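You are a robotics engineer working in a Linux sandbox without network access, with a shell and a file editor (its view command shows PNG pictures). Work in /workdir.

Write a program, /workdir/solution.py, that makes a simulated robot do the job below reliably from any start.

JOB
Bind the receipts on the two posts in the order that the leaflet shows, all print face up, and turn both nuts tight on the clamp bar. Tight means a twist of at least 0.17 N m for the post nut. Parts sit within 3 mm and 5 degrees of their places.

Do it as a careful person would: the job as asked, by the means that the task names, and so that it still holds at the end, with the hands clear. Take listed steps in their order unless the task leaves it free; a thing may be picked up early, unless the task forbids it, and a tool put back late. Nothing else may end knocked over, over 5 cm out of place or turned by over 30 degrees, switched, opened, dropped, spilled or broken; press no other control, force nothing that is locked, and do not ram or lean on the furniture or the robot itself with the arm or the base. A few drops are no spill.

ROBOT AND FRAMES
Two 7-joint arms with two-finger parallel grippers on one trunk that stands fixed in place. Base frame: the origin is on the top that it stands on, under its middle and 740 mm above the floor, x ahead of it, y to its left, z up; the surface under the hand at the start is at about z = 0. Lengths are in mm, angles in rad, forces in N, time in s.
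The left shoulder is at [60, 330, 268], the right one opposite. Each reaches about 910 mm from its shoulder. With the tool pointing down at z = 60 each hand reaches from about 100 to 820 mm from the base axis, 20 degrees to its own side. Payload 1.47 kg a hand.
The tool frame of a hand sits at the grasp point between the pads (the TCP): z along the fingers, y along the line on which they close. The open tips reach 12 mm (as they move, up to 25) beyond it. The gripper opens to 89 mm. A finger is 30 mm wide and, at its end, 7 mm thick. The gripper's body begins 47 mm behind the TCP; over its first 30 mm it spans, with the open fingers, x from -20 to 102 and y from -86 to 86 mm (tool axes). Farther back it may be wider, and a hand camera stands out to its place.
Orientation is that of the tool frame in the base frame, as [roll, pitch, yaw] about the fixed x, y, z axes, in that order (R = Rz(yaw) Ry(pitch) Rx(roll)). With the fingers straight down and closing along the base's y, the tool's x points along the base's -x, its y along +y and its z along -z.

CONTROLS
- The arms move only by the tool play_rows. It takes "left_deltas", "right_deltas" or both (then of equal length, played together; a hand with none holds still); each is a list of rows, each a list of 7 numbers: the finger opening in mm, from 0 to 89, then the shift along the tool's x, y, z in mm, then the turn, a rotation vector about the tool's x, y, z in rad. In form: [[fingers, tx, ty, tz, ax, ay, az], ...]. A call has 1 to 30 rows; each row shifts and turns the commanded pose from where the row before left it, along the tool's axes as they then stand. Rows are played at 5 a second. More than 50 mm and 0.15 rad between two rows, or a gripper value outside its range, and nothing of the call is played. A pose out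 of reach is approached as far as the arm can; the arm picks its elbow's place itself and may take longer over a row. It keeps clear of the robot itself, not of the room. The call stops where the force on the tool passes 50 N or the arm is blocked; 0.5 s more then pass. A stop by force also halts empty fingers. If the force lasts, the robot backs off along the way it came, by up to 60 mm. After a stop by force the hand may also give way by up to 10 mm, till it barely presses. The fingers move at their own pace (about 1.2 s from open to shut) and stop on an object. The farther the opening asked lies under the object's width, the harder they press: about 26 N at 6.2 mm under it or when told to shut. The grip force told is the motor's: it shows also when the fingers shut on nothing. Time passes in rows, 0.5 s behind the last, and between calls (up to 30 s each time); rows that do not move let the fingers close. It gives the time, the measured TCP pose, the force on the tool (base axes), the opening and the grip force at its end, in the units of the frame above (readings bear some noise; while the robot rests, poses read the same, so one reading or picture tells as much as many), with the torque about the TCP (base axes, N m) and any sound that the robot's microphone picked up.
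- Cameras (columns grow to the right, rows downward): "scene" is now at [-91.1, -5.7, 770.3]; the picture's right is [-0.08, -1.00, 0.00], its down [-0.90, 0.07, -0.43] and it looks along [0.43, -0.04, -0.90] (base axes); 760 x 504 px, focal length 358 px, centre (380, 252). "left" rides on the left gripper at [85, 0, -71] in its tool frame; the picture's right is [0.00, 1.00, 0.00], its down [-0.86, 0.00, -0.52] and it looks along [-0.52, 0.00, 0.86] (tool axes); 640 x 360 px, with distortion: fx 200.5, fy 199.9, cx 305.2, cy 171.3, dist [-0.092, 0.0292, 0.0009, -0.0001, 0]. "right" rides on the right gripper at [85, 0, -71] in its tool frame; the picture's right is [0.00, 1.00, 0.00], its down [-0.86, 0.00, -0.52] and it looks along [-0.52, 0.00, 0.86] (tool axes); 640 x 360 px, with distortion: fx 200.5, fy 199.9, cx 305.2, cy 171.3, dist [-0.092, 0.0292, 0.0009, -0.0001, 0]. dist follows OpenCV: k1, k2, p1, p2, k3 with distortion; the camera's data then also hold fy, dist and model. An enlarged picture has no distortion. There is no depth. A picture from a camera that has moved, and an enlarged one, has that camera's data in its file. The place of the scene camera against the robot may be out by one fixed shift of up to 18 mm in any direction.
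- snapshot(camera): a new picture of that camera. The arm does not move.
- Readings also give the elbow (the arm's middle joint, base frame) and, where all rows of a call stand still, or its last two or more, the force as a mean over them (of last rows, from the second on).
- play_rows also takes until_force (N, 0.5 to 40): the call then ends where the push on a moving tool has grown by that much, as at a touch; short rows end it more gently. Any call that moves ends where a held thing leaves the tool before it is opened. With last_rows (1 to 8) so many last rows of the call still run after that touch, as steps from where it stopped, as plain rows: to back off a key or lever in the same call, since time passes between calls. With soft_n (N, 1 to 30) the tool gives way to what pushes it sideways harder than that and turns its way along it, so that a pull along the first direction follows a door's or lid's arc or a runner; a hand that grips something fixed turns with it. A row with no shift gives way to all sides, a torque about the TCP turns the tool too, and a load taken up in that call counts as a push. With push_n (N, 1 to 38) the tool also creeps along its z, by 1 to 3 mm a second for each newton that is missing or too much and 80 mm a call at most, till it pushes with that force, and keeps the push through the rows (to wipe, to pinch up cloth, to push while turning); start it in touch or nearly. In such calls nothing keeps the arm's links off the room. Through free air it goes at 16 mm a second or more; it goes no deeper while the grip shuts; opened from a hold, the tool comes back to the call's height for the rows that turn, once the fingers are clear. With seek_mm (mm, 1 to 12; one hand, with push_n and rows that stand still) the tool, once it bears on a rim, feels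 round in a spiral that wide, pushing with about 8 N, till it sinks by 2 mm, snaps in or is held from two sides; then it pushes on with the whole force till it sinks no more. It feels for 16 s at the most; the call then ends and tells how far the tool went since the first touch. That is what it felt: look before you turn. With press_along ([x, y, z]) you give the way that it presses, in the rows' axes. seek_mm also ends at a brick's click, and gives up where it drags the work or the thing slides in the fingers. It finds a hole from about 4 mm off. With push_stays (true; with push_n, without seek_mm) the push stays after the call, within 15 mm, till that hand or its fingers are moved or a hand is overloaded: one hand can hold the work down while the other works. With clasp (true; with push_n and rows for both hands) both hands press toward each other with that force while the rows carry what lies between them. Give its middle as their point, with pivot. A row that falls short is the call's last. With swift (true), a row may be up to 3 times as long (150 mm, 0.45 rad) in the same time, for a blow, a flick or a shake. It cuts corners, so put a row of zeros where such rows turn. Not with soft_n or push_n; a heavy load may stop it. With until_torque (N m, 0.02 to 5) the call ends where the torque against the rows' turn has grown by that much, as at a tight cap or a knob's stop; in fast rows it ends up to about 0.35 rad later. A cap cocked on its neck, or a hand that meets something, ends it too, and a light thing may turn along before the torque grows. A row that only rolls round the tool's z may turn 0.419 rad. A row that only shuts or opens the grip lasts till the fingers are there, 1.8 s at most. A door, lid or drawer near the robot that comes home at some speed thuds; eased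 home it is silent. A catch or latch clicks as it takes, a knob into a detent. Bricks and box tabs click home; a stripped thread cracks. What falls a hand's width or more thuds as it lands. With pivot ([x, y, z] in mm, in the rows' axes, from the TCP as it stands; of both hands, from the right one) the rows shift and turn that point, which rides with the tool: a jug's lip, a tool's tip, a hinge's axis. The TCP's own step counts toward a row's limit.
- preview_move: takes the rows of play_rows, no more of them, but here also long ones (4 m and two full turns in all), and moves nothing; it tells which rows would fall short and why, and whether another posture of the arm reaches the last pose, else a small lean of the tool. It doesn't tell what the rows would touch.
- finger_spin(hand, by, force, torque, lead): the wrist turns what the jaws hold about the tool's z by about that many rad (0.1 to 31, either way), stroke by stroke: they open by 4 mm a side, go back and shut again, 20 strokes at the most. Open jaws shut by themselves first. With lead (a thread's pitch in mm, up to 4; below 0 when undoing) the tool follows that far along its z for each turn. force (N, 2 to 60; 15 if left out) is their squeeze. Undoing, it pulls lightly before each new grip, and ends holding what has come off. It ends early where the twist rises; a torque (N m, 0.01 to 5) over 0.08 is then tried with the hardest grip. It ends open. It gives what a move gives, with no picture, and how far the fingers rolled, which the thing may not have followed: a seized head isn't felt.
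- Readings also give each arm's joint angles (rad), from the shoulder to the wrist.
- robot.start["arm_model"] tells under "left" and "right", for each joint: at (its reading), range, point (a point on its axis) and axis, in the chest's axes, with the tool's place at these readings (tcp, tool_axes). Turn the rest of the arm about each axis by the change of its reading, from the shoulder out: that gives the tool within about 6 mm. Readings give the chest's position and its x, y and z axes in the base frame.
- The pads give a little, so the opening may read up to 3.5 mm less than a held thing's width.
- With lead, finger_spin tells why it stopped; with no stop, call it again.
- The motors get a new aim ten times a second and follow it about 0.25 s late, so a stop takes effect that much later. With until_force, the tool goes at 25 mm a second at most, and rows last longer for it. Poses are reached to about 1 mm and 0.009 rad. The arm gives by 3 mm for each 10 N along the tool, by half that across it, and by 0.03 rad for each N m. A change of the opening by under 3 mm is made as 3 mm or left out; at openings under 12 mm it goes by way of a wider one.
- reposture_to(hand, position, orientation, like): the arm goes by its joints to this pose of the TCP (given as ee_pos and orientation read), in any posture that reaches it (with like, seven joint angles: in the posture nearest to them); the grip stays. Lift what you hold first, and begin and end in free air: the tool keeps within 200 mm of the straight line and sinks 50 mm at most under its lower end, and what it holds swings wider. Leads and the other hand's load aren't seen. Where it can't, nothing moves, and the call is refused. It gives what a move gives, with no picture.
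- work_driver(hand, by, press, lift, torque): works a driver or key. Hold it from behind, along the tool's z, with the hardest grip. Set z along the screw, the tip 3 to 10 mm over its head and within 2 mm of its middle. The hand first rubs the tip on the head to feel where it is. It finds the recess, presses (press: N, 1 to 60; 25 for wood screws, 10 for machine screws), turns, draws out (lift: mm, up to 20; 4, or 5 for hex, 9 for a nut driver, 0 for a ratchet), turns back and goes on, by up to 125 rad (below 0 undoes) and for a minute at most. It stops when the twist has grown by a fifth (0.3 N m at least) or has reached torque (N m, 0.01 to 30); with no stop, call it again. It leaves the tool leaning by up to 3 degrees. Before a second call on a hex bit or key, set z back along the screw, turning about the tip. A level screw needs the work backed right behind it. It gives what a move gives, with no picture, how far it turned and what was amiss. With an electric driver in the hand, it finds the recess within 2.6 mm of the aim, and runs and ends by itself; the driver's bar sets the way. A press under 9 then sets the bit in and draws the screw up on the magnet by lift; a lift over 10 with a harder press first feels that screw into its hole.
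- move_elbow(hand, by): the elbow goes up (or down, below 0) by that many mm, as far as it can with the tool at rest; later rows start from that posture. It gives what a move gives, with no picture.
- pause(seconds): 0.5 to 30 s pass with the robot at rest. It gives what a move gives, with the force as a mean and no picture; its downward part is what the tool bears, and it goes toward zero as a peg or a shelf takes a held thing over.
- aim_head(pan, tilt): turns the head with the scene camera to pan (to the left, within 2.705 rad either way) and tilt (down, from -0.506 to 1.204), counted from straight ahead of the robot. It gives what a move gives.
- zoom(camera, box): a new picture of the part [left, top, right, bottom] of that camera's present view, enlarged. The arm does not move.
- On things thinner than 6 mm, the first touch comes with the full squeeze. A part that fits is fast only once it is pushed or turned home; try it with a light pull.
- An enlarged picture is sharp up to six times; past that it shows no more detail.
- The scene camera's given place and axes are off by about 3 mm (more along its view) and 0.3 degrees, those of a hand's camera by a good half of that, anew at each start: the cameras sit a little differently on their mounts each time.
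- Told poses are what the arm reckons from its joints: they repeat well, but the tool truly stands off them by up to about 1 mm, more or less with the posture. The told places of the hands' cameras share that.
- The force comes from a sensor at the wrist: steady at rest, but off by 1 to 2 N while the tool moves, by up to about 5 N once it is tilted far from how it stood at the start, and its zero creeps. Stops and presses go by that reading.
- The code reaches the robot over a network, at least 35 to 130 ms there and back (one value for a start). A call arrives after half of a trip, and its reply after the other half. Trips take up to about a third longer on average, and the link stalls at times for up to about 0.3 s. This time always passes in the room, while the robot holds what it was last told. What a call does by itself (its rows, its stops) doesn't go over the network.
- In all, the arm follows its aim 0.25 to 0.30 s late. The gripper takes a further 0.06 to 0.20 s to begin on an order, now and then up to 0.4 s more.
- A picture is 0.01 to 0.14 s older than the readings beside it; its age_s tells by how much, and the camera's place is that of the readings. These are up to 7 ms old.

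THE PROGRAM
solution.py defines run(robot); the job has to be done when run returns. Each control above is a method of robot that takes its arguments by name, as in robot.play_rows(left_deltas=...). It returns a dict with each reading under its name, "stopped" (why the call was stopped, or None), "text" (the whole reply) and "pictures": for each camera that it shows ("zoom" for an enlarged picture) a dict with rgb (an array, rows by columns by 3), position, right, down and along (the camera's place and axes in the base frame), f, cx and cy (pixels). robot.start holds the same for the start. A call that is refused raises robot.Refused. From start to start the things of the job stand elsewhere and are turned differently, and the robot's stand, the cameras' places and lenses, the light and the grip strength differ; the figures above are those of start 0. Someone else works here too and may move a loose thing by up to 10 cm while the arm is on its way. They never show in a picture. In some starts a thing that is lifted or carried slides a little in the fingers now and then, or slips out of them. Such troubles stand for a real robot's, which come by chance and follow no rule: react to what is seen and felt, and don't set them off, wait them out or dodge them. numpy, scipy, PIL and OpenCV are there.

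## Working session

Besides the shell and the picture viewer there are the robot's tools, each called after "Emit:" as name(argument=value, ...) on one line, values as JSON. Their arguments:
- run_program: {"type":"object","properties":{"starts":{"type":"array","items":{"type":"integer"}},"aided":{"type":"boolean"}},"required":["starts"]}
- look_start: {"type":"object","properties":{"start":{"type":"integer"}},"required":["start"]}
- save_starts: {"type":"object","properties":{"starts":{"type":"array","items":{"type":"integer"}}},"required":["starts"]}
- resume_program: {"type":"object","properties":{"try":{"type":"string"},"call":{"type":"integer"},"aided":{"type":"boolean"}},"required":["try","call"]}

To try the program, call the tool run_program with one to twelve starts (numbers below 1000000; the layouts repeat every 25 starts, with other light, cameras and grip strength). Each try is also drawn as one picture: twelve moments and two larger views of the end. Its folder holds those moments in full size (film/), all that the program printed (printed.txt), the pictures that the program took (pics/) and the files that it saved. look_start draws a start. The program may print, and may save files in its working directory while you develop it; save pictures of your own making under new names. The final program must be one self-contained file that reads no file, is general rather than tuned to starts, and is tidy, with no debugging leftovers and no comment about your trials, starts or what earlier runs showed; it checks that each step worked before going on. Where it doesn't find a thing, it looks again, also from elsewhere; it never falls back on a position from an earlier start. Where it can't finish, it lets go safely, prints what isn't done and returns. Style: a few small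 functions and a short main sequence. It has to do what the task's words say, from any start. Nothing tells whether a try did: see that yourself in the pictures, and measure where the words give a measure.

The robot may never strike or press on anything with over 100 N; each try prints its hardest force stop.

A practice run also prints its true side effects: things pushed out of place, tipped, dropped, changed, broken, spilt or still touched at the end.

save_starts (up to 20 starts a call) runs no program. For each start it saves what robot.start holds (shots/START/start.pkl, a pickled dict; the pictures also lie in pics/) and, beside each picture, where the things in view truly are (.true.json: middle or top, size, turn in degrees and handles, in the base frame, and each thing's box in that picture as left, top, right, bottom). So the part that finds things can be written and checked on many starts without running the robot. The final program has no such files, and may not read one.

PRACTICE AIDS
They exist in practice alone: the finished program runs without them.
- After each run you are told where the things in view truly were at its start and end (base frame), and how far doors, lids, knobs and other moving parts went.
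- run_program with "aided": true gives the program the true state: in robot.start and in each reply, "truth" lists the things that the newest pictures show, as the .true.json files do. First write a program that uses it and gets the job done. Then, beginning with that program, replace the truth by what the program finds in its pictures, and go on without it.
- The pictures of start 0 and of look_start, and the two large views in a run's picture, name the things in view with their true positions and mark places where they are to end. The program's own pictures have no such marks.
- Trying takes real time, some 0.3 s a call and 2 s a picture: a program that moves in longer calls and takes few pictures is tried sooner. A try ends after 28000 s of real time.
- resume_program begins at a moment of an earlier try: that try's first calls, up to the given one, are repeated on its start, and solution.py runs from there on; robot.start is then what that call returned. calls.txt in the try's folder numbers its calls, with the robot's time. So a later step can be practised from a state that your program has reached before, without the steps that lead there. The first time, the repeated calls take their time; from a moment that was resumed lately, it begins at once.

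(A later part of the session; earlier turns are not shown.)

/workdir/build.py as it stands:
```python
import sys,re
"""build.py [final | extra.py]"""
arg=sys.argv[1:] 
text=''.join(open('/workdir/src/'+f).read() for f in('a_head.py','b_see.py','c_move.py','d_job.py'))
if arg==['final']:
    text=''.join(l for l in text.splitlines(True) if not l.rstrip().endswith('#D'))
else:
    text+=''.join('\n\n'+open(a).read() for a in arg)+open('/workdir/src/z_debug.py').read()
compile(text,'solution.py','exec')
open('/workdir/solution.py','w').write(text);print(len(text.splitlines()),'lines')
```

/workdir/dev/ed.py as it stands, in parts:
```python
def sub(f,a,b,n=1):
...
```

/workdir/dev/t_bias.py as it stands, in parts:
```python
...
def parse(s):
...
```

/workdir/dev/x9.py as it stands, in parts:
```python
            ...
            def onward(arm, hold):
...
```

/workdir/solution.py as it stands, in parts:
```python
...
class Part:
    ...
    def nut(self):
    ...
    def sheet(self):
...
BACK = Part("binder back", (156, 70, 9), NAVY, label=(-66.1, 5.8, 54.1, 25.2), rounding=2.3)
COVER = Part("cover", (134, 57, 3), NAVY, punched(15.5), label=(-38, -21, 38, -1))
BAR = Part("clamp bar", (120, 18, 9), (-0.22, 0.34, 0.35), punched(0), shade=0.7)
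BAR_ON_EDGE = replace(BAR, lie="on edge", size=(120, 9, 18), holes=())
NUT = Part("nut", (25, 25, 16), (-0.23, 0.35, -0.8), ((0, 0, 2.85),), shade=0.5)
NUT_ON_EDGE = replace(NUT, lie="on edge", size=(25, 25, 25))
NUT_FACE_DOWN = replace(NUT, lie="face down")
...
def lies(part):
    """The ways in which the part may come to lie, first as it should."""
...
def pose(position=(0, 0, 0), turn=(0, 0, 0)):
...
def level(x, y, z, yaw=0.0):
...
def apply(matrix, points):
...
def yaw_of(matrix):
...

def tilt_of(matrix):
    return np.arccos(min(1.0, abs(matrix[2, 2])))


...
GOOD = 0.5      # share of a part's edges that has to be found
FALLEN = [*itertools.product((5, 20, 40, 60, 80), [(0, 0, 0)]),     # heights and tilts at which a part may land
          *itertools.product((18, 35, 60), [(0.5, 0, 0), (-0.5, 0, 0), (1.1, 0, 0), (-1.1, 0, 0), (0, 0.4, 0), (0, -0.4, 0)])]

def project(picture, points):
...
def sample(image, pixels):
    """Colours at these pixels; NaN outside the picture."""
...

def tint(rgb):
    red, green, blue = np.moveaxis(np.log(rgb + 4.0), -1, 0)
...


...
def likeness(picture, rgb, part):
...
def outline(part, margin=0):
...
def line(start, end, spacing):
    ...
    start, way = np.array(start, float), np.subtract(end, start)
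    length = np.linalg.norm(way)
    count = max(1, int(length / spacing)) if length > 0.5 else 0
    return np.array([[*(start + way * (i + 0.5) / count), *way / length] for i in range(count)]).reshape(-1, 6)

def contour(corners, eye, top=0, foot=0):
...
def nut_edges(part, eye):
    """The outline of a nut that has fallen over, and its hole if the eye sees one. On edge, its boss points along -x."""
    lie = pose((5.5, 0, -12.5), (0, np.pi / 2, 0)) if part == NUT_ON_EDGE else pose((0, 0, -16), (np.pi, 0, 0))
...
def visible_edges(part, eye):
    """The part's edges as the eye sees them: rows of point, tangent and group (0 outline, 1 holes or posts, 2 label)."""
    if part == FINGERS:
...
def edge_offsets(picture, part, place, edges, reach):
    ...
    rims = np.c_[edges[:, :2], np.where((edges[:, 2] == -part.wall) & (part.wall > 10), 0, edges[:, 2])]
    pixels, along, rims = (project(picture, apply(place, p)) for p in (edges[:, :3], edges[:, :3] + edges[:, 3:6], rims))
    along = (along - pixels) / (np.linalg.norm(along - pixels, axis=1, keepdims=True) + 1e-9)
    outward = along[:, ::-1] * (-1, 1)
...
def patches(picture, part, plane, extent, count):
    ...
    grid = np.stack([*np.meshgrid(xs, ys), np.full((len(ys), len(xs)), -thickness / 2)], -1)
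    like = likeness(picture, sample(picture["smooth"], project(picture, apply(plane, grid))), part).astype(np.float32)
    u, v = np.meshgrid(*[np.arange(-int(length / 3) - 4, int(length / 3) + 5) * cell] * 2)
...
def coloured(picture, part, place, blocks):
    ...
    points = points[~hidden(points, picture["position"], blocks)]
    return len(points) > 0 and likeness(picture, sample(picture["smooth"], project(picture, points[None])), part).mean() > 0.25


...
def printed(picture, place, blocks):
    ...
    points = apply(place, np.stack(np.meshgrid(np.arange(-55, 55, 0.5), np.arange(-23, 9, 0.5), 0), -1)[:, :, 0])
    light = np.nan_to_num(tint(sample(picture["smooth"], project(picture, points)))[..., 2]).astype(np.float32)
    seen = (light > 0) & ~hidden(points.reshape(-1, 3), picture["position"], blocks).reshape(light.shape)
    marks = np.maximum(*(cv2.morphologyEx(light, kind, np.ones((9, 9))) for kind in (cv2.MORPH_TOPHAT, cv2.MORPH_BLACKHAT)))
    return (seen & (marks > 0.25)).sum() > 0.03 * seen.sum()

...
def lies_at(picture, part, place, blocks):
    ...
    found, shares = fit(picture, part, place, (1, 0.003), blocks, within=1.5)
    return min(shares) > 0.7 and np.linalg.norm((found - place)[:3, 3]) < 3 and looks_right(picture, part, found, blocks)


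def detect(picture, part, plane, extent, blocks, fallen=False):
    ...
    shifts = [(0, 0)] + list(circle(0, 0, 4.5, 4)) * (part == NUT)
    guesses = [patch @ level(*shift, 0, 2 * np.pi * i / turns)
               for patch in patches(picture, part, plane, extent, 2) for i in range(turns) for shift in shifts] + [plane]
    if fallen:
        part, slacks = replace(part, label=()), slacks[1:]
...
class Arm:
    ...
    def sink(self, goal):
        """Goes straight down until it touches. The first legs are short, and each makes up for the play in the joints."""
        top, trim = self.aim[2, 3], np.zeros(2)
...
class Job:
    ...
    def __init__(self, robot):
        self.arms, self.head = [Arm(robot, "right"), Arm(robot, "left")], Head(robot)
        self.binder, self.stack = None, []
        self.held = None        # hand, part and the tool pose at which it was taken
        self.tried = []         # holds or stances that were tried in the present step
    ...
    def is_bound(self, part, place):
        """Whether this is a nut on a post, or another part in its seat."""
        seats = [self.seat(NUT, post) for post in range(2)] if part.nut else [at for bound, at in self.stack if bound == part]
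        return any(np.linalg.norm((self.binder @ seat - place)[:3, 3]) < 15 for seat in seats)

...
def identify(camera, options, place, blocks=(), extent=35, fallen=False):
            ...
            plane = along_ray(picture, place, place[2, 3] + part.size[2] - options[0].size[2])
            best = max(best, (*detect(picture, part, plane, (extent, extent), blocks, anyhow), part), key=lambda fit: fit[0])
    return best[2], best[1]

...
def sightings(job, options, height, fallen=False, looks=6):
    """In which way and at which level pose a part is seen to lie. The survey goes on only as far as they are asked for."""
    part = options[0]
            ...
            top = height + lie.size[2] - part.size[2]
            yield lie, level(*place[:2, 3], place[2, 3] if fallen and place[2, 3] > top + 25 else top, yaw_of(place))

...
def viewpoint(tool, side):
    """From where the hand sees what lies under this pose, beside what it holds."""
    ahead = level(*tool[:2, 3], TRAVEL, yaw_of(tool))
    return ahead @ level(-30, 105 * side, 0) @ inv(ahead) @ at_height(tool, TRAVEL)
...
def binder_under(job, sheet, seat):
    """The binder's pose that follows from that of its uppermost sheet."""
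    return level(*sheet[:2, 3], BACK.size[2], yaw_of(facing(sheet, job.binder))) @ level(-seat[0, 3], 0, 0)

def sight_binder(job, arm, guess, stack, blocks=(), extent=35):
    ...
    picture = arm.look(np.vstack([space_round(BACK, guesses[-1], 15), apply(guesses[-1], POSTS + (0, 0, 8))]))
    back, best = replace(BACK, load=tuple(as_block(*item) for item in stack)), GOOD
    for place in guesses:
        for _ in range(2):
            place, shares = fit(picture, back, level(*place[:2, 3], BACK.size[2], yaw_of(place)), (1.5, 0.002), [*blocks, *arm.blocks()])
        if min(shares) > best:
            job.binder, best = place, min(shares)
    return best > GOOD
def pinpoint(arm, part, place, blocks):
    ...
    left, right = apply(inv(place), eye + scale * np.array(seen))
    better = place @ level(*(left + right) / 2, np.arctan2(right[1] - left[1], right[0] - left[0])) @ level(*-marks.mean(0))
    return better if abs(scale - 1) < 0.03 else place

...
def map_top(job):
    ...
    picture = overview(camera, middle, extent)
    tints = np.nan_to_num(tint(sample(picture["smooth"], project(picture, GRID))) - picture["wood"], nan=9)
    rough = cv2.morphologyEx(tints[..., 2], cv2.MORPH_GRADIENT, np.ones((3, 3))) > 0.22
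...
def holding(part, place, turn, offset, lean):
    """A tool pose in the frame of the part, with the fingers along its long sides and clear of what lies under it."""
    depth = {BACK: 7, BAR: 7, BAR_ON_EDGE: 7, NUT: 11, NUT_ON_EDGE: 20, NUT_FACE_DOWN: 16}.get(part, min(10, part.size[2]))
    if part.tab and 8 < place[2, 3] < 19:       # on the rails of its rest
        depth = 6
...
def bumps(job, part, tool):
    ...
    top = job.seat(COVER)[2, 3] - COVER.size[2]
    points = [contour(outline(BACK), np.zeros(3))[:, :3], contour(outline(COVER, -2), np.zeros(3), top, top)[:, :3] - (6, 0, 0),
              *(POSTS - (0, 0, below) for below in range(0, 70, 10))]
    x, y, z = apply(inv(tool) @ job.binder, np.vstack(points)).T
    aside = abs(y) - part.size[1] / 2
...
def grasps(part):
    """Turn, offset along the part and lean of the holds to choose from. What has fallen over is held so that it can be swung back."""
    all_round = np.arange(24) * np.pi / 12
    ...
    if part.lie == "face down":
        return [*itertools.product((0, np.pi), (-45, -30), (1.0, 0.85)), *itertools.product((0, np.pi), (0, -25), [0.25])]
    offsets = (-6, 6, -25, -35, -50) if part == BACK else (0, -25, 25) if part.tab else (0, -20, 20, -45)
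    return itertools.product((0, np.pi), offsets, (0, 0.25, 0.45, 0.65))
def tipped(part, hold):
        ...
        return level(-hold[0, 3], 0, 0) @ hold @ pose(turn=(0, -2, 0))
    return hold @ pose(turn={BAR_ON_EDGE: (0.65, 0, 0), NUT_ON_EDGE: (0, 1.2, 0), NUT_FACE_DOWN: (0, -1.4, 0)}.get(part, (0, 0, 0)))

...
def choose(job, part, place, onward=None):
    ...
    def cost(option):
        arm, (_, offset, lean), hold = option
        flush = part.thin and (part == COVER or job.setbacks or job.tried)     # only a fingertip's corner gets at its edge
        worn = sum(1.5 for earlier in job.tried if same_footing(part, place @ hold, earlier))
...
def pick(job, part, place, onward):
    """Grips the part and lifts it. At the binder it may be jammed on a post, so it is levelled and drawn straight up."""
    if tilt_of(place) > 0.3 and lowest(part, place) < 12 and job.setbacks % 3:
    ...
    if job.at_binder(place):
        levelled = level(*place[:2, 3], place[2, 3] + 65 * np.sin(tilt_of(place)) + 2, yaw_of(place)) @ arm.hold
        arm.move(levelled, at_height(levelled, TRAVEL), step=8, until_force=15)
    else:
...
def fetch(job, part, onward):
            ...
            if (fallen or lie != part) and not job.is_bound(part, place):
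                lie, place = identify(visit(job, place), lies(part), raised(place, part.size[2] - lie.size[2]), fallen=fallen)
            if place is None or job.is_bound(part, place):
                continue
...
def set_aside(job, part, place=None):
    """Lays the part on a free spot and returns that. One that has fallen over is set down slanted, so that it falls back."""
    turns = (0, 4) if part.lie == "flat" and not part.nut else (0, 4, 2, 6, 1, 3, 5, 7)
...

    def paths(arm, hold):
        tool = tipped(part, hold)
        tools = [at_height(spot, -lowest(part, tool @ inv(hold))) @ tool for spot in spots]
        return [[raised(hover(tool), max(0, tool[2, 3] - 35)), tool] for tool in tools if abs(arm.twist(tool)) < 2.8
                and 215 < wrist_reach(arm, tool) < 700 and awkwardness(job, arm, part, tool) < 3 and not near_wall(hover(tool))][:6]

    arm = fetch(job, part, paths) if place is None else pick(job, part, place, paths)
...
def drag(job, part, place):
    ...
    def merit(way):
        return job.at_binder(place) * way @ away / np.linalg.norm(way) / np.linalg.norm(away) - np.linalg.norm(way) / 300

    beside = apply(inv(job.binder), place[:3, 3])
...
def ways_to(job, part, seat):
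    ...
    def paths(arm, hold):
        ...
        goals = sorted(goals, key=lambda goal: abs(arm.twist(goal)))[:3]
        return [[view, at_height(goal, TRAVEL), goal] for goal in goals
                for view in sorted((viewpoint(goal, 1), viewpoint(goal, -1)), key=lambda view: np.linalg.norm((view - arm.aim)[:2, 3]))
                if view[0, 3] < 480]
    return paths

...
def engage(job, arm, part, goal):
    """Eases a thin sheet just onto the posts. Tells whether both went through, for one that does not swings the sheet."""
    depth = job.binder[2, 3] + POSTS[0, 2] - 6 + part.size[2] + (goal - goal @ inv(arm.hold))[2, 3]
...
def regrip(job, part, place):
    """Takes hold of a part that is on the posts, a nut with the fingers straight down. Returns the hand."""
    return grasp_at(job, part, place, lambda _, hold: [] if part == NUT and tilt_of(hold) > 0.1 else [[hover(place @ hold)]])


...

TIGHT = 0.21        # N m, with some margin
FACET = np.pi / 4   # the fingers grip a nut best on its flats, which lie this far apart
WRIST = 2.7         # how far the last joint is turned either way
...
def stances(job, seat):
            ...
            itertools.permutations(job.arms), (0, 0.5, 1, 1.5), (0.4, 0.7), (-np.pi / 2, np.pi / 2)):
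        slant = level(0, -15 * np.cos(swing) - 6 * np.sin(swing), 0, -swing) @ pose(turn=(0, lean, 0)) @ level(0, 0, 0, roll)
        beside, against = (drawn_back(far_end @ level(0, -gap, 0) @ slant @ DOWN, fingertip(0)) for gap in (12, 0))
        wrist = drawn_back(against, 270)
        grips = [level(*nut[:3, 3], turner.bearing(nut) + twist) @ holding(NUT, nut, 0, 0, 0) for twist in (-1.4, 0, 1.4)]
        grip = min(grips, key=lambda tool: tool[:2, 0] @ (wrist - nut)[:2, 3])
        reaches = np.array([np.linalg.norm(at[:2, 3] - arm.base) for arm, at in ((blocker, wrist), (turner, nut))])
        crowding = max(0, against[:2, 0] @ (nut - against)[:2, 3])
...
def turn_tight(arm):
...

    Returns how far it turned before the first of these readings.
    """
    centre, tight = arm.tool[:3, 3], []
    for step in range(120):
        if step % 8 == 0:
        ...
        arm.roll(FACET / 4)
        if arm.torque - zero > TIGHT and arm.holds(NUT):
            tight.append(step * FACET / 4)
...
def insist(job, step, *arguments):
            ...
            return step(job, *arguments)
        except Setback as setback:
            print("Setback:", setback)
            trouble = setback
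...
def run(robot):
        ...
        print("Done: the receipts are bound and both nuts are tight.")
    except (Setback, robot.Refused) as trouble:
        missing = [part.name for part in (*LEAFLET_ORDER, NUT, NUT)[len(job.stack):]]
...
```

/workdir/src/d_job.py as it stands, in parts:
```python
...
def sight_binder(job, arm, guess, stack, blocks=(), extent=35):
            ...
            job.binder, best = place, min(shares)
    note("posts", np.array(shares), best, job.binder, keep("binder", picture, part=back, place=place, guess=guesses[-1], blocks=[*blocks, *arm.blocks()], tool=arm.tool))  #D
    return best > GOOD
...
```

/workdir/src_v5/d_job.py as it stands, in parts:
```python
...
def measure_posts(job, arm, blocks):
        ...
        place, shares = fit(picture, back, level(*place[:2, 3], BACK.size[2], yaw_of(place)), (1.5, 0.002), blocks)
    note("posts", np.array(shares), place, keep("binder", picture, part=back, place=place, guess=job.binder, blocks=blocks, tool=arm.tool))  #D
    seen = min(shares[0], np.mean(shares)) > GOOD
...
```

```bash
cd /workdir && cat > dev/e.py <<'EOF'
from ed import *
# long lines
sub('b','''FALLEN = [*itertools.product((5, 20, 40, 60, 80), [(0, 0, 0)]),     # heights and tilts at which a part may land
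          *itertools.product((18, 35, 60), [(0.5, 0, 0), (-0.5, 0, 0), (1.1, 0, 0), (-1.1, 0, 0), (0, 0.4, 0), (0, -0.4, 0)])]''',
'''TILTS = (0.5, 0, 0), (-0.5, 0, 0), (1.1, 0, 0), (-1.1, 0, 0), (0, 0.4, 0), (0, -0.4, 0)
FALLEN = [*itertools.product((5, 20, 40, 60, 80), [(0, 0, 0)]),     # heights and tilts at which a part may land
          *itertools.product((18, 35, 60), TILTS)]''')
sub('b','''"""The outline of a nut that has fallen over, and its hole if the eye sees one. On edge, its boss points along -x."""''',
'''"""The outline of a nut that has fallen over, and its hole if that shows. On edge, its boss points along -x."""''')
sub('b','''"""The part's edges as the eye sees them: rows of point, tangent and group (0 outline, 1 holes or posts, 2 label)."""''',
'''"""The edges that the eye sees: rows of point, tangent and group (0 outline, 1 holes or posts, 2 label)."""''')
sub('b','''    pixels, along, rims = (project(picture, apply(place, p)) for p in (edges[:, :3], edges[:, :3] + edges[:, 3:6], rims))
''','''    points = edges[:, :3], edges[:, :3] + edges[:, 3:6], rims
    pixels, along, rims = (project(picture, apply(place, each)) for each in points)
''')
sub('b','''    return len(points) > 0 and likeness(picture, sample(picture["smooth"], project(picture, points[None])), part).mean() > 0.25
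''','''    return len(points) > 0 and likeness(picture, colours_at(picture, points[None]), part).mean() > 0.25
''')
sub('b','''def tint(rgb):''','''def colours_at(picture, points):
    return sample(picture["smooth"], project(picture, points))


def tint(rgb):''')
sub('b','''sample(picture["smooth"], project(picture, apply(plane, grid)))''','''colours_at(picture, apply(plane, grid))''')
sub('b','''tint(sample(picture["smooth"], project(picture, points)))[..., 2]''','''tint(colours_at(picture, points))[..., 2]''')
sub('d','''sample(picture["smooth"], project(picture, GRID))''','''colours_at(picture, GRID)''')
sub('b','''    marks = np.maximum(*(cv2.morphologyEx(light, kind, np.ones((9, 9))) for kind in (cv2.MORPH_TOPHAT, cv2.MORPH_BLACKHAT)))
''','''    kinds = cv2.MORPH_TOPHAT, cv2.MORPH_BLACKHAT
    marks = np.maximum(*(cv2.morphologyEx(light, kind, np.ones((9, 9))) for kind in kinds))
''')
sub('b','''    return min(shares) > 0.7 and np.linalg.norm((found - place)[:3, 3]) < 3 and looks_right(picture, part, found, blocks)
''','''    close = np.linalg.norm((found - place)[:3, 3]) < 3
    return min(shares) > 0.7 and close and looks_right(picture, part, found, blocks)
''')
sub('b','''    guesses = [patch @ level(*shift, 0, 2 * np.pi * i / turns)
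               for patch in patches(picture, part, plane, extent, 2) for i in range(turns) for shift in shifts] + [plane]
''','''    guesses = [patch @ level(*shift, 0, 2 * np.pi * i / turns) for patch in patches(picture, part, plane, extent, 2)
               for i in range(turns) for shift in shifts] + [plane]
''')
sub('c','''"""Goes straight down until it touches. The first legs are short, and each makes up for the play in the joints."""''',
'''"""Goes straight down until it touches, at first in short legs that each make up for the play in the joints."""''')
sub('d','''        seats = [self.seat(NUT, post) for post in range(2)] if part.nut else [at for bound, at in self.stack if bound == part]
''','''        seats = [seat for bound, seat in self.stack if bound == part]
        if part.nut:
            seats = [self.seat(NUT, post) for post in range(2)]
''')
sub('d','''            best = max(best, (*detect(picture, part, plane, (extent, extent), blocks, anyhow), part), key=lambda fit: fit[0])
''','''            quality, found = detect(picture, part, plane, (extent, extent), blocks, anyhow)
            if quality > best[0]:
                best = quality, found, part
''')
sub('d','''"""In which way and at which level pose a part is seen to lie. The survey goes on only as far as they are asked for."""''',
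'''"""In which way and at which level pose a part is seen to lie. The survey goes on only while more are asked for."""''')
sub('d','''    back, best = replace(BACK, load=tuple(as_block(*item) for item in stack)), GOOD
    for place in guesses:
        for _ in range(2):
            place, shares = fit(picture, back, level(*place[:2, 3], BACK.size[2], yaw_of(place)), (1.5, 0.002), [*blocks, *arm.blocks()])
''','''    back, best = replace(BACK, load=tuple(as_block(*item) for item in stack)), GOOD
    blocks = [*blocks, *arm.blocks()]
    for place in guesses:
        for _ in range(2):
            place, shares = fit(picture, back, levelled(place, BACK.size[2]), (1.5, 0.002), blocks)
''')
sub('d','''blocks=[*blocks, *arm.blocks()], tool=arm.tool))  #D''','''blocks=blocks, tool=arm.tool))  #D''')
sub('a','''def tilt_of(matrix):''','''def levelled(place, z):
    return level(*place[:2, 3], z, yaw_of(place))


def tilt_of(matrix):''')
sub('d','''            yield lie, level(*place[:2, 3], place[2, 3] if fallen and place[2, 3] > top + 25 else top, yaw_of(place))''',
'''            yield lie, levelled(place, place[2, 3] if fallen and place[2, 3] > top + 25 else top)''')
sub('d','''    ahead = level(*tool[:2, 3], TRAVEL, yaw_of(tool))''','''    ahead = levelled(tool, TRAVEL)''')
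sub('d','''    return level(*sheet[:2, 3], BACK.size[2], yaw_of(facing(sheet, job.binder))) @ level(-seat[0, 3], 0, 0)''',
'''    return levelled(facing(sheet, job.binder), BACK.size[2]) @ level(-seat[0, 3], 0, 0)''')
sub('d','''        levelled = level(*place[:2, 3], place[2, 3] + 65 * np.sin(tilt_of(place)) + 2, yaw_of(place)) @ arm.hold
        arm.move(levelled, at_height(levelled, TRAVEL), step=8, until_force=15)''','''        free = levelled(place, place[2, 3] + 65 * np.sin(tilt_of(place)) + 2) @ arm.hold
        arm.move(free, at_height(free, TRAVEL), step=8, until_force=15)''')
sub('d','''    better = place @ level(*(left + right) / 2, np.arctan2(right[1] - left[1], right[0] - left[0])) @ level(*-marks.mean(0))
''','''    yaw = np.arctan2(right[1] - left[1], right[0] - left[0])
    better = place @ level(*(left + right) / 2, yaw) @ level(*-marks.mean(0))
''')
sub('d','''    depth = {BACK: 7, BAR: 7, BAR_ON_EDGE: 7, NUT: 11, NUT_ON_EDGE: 20, NUT_FACE_DOWN: 16}.get(part, min(10, part.size[2]))
''','''    depths = {BACK: 7, BAR: 7, BAR_ON_EDGE: 7, NUT: 11, NUT_ON_EDGE: 20, NUT_FACE_DOWN: 16}
    depth = depths.get(part, min(10, part.size[2]))
''')
sub('d','''    points = [contour(outline(BACK), np.zeros(3))[:, :3], contour(outline(COVER, -2), np.zeros(3), top, top)[:, :3] - (6, 0, 0),
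''','''    points = [contour(outline(BACK), np.zeros(3))[:, :3],
              contour(outline(COVER, -2), np.zeros(3), top, top)[:, :3] - (6, 0, 0),
''')
sub('d','''"""Turn, offset along the part and lean of the holds to choose from. What has fallen over is held so that it can be swung back."""''',
'''"""Turn, offset along the part and lean of each possible hold. What has fallen over is held to be swung back."""''')
sub('d','''        return [*itertools.product((0, np.pi), (-45, -30), (1.0, 0.85)), *itertools.product((0, np.pi), (0, -25), [0.25])]''',
'''        return [*itertools.product((0, np.pi), (-45, -30), (1.0, 0.85)),
                *itertools.product((0, np.pi), (0, -25), [0.25])]''')
sub('d','''    return hold @ pose(turn={BAR_ON_EDGE: (0.65, 0, 0), NUT_ON_EDGE: (0, 1.2, 0), NUT_FACE_DOWN: (0, -1.4, 0)}.get(part, (0, 0, 0)))''',
'''    swings = {BAR_ON_EDGE: (0.65, 0, 0), NUT_ON_EDGE: (0, 1.2, 0), NUT_FACE_DOWN: (0, -1.4, 0)}
    return hold @ pose(turn=swings.get(part, (0, 0, 0)))''')
sub('d','''job.tried)     # only a fingertip's corner gets at its edge''','''job.tried)     # only a fingertip's corner gets at it''')
sub('d','''"""Grips the part and lifts it. At the binder it may be jammed on a post, so it is levelled and drawn straight up."""''',
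'''"""Grips the part and lifts it. At the binder it may be jammed on a post, and is levelled and drawn straight up."""''')
sub('d','''                lie, place = identify(visit(job, place), lies(part), raised(place, part.size[2] - lie.size[2]), fallen=fallen)
''','''                flat = raised(place, part.size[2] - lie.size[2])
                lie, place = identify(visit(job, place), lies(part), flat, fallen=fallen)
''')
sub('d','''"""Lays the part on a free spot and returns that. One that has fallen over is set down slanted, so that it falls back."""''',
'''"""Lays the part on a free spot and returns that. One that has fallen over is set down slanted, to fall back."""''')
sub('d','''        return [[raised(hover(tool), max(0, tool[2, 3] - 35)), tool] for tool in tools if abs(arm.twist(tool)) < 2.8
                and 215 < wrist_reach(arm, tool) < 700 and awkwardness(job, arm, part, tool) < 3 and not near_wall(hover(tool))][:6]
''','''        easy = [tool for tool in tools if abs(arm.twist(tool)) < 2.8 and 215 < wrist_reach(arm, tool) < 700
                and awkwardness(job, arm, part, tool) < 3 and not near_wall(hover(tool))]
        return [[raised(hover(tool), max(0, tool[2, 3] - 35)), tool] for tool in easy[:6]]
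''')
sub('d','''        return job.at_binder(place) * way @ away / np.linalg.norm(way) / np.linalg.norm(away) - np.linalg.norm(way) / 300
''','''        length = np.linalg.norm(way)
        return job.at_binder(place) * way @ away / length / np.linalg.norm(away) - length / 300
''')
sub('d','''    def paths(arm, hold):
        goals = [job.binder @ same @ hold for same in symmetric(part, seat)]''','''    def views(arm, goal):
        both = [view for view in (viewpoint(goal, 1), viewpoint(goal, -1)) if view[0, 3] < 480]
        return sorted(both, key=lambda view: np.linalg.norm((view - arm.aim)[:2, 3]))

    def paths(arm, hold):
        goals = [job.binder @ same @ hold for same in symmetric(part, seat)]''')
sub('d','''        return [[view, at_height(goal, TRAVEL), goal] for goal in goals
                for view in sorted((viewpoint(goal, 1), viewpoint(goal, -1)), key=lambda view: np.linalg.norm((view - arm.aim)[:2, 3]))
                if view[0, 3] < 480]
''','''        return [[view, at_height(goal, TRAVEL), goal] for goal in goals for view in views(arm, goal)]

''')
sub('d','''"""Eases a thin sheet just onto the posts. Tells whether both went through, for one that does not swings the sheet."""''',
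'''"""Eases a thin sheet just onto the posts. Tells whether both went through: one that does not swings the sheet."""''')
sub('d','''    return grasp_at(job, part, place, lambda _, hold: [] if part == NUT and tilt_of(hold) > 0.1 else [[hover(place @ hold)]])
''','''    def onward(_, hold):
        return [] if part == NUT and tilt_of(hold) > 0.1 else [[hover(place @ hold)]]

    return grasp_at(job, part, place, onward)
''')
sub('d','''        slant = level(0, -15 * np.cos(swing) - 6 * np.sin(swing), 0, -swing) @ pose(turn=(0, lean, 0)) @ level(0, 0, 0, roll)
''','''        stand_off = 15 * np.cos(swing) + 6 * np.sin(swing)
        slant = level(0, -stand_off, 0, -swing) @ pose(turn=(0, lean, 0)) @ level(0, 0, 0, roll)
''')
sub('d','''        grips = [level(*nut[:3, 3], turner.bearing(nut) + twist) @ holding(NUT, nut, 0, 0, 0) for twist in (-1.4, 0, 1.4)]
''','''        grips = [level(*nut[:3, 3], turner.bearing(nut) + twist) @ holding(NUT, nut, 0, 0, 0)
                 for twist in (-1.4, 0, 1.4)]
''')
# tightening margin, refused calls
sub('d','''TIGHT = 0.21        # N m, with some margin
''','''TIGHT = 0.17        # N m
''')
sub('d','''    Returns how far it turned before the first of these readings.
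    """
    centre, tight = arm.tool[:3, 3], []
    for step in range(120):''','''    The margin is halved after many turns, as the fingers may slide on a tight nut before it is reached.
    Returns how far it turned before the first of these readings.
    """
    centre, tight = arm.tool[:3, 3], []
    for step in range(104):''')
sub('d','''        if arm.torque - zero > TIGHT and arm.holds(NUT):''','''        if arm.torque - zero > TIGHT + (0.04 if step < 64 else 0.02) and arm.holds(NUT):''')
sub('d','''        self.binder, self.stack = None, []
''','''        self.troubles = Setback, robot.Refused
        self.binder, self.stack = None, []
''')
sub('d','''        except Setback as setback:
            print("Setback:", setback)''','''        except job.troubles as setback:
            print("Setback:", setback)''')
sub('d','''    except (Setback, robot.Refused) as trouble:''','''    except job.troubles as trouble:''')
EOF
(cd dev && python e.py) && python build.py final && awk 'length>120{print NR": "length}' solution.py; tail -42 solution.py
```

```text
1518 lines
    """Each nut eases the other as it squeezes the stack, so they are tightened in turn until one stays put."""
    for count, (_, seat) in enumerate(job.stack[-2:] * 4):
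        if insist(job, tighten, seat) < 1.2 and count > 0:
            return
    raise Setback("the nuts keep turning")


# ---------------------------------------------------------------- the job

def insist(job, step, *arguments):
    """Does a step, and after a setback clears up, looks for the binder and begins it anew."""
    job.tried = []
    for job.setbacks in range(12):
        try:
            if job.setbacks and step is not find_binder:
                find_binder(job)
            return step(job, *arguments)
        except job.troubles as setback:
            print("Setback:", setback)
            trouble = setback
            recover(job)
    raise trouble


def run(robot):
    job = Job(robot)
    try:
        for arm in job.arms:
            calibrate(arm)
        insist(job, find_binder)
        insist(job, make_room)
        insist(job, set_aside, COVER)       # it may lie on parts that go on before it
        for part in LEAFLET_ORDER:
            insist(job, bind, part, job.seat(part))
        for post in range(2):
            insist(job, bind, NUT, job.seat(NUT, post))
        tighten_both(job)
        print("Done: the receipts are bound and both nuts are tight.")
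    except job.troubles as trouble:
        missing = [part.name for part in (*LEAFLET_ORDER, NUT, NUT)[len(job.stack):]]
        print("Not done: %s. Still to do: %s." % (trouble, ", ".join(missing + ["the last tightening"])))
    recover(job)
```

```bash
cd /workdir && python build.py && python -c "
import ast;ast.parse(open('solution.py').read())" && grep -c "levelled(" solution.py && grep -n "levelled = " solution.py; rm -rf src_v8; cp -r src src_v8
```

```text
1627 lines
6
```

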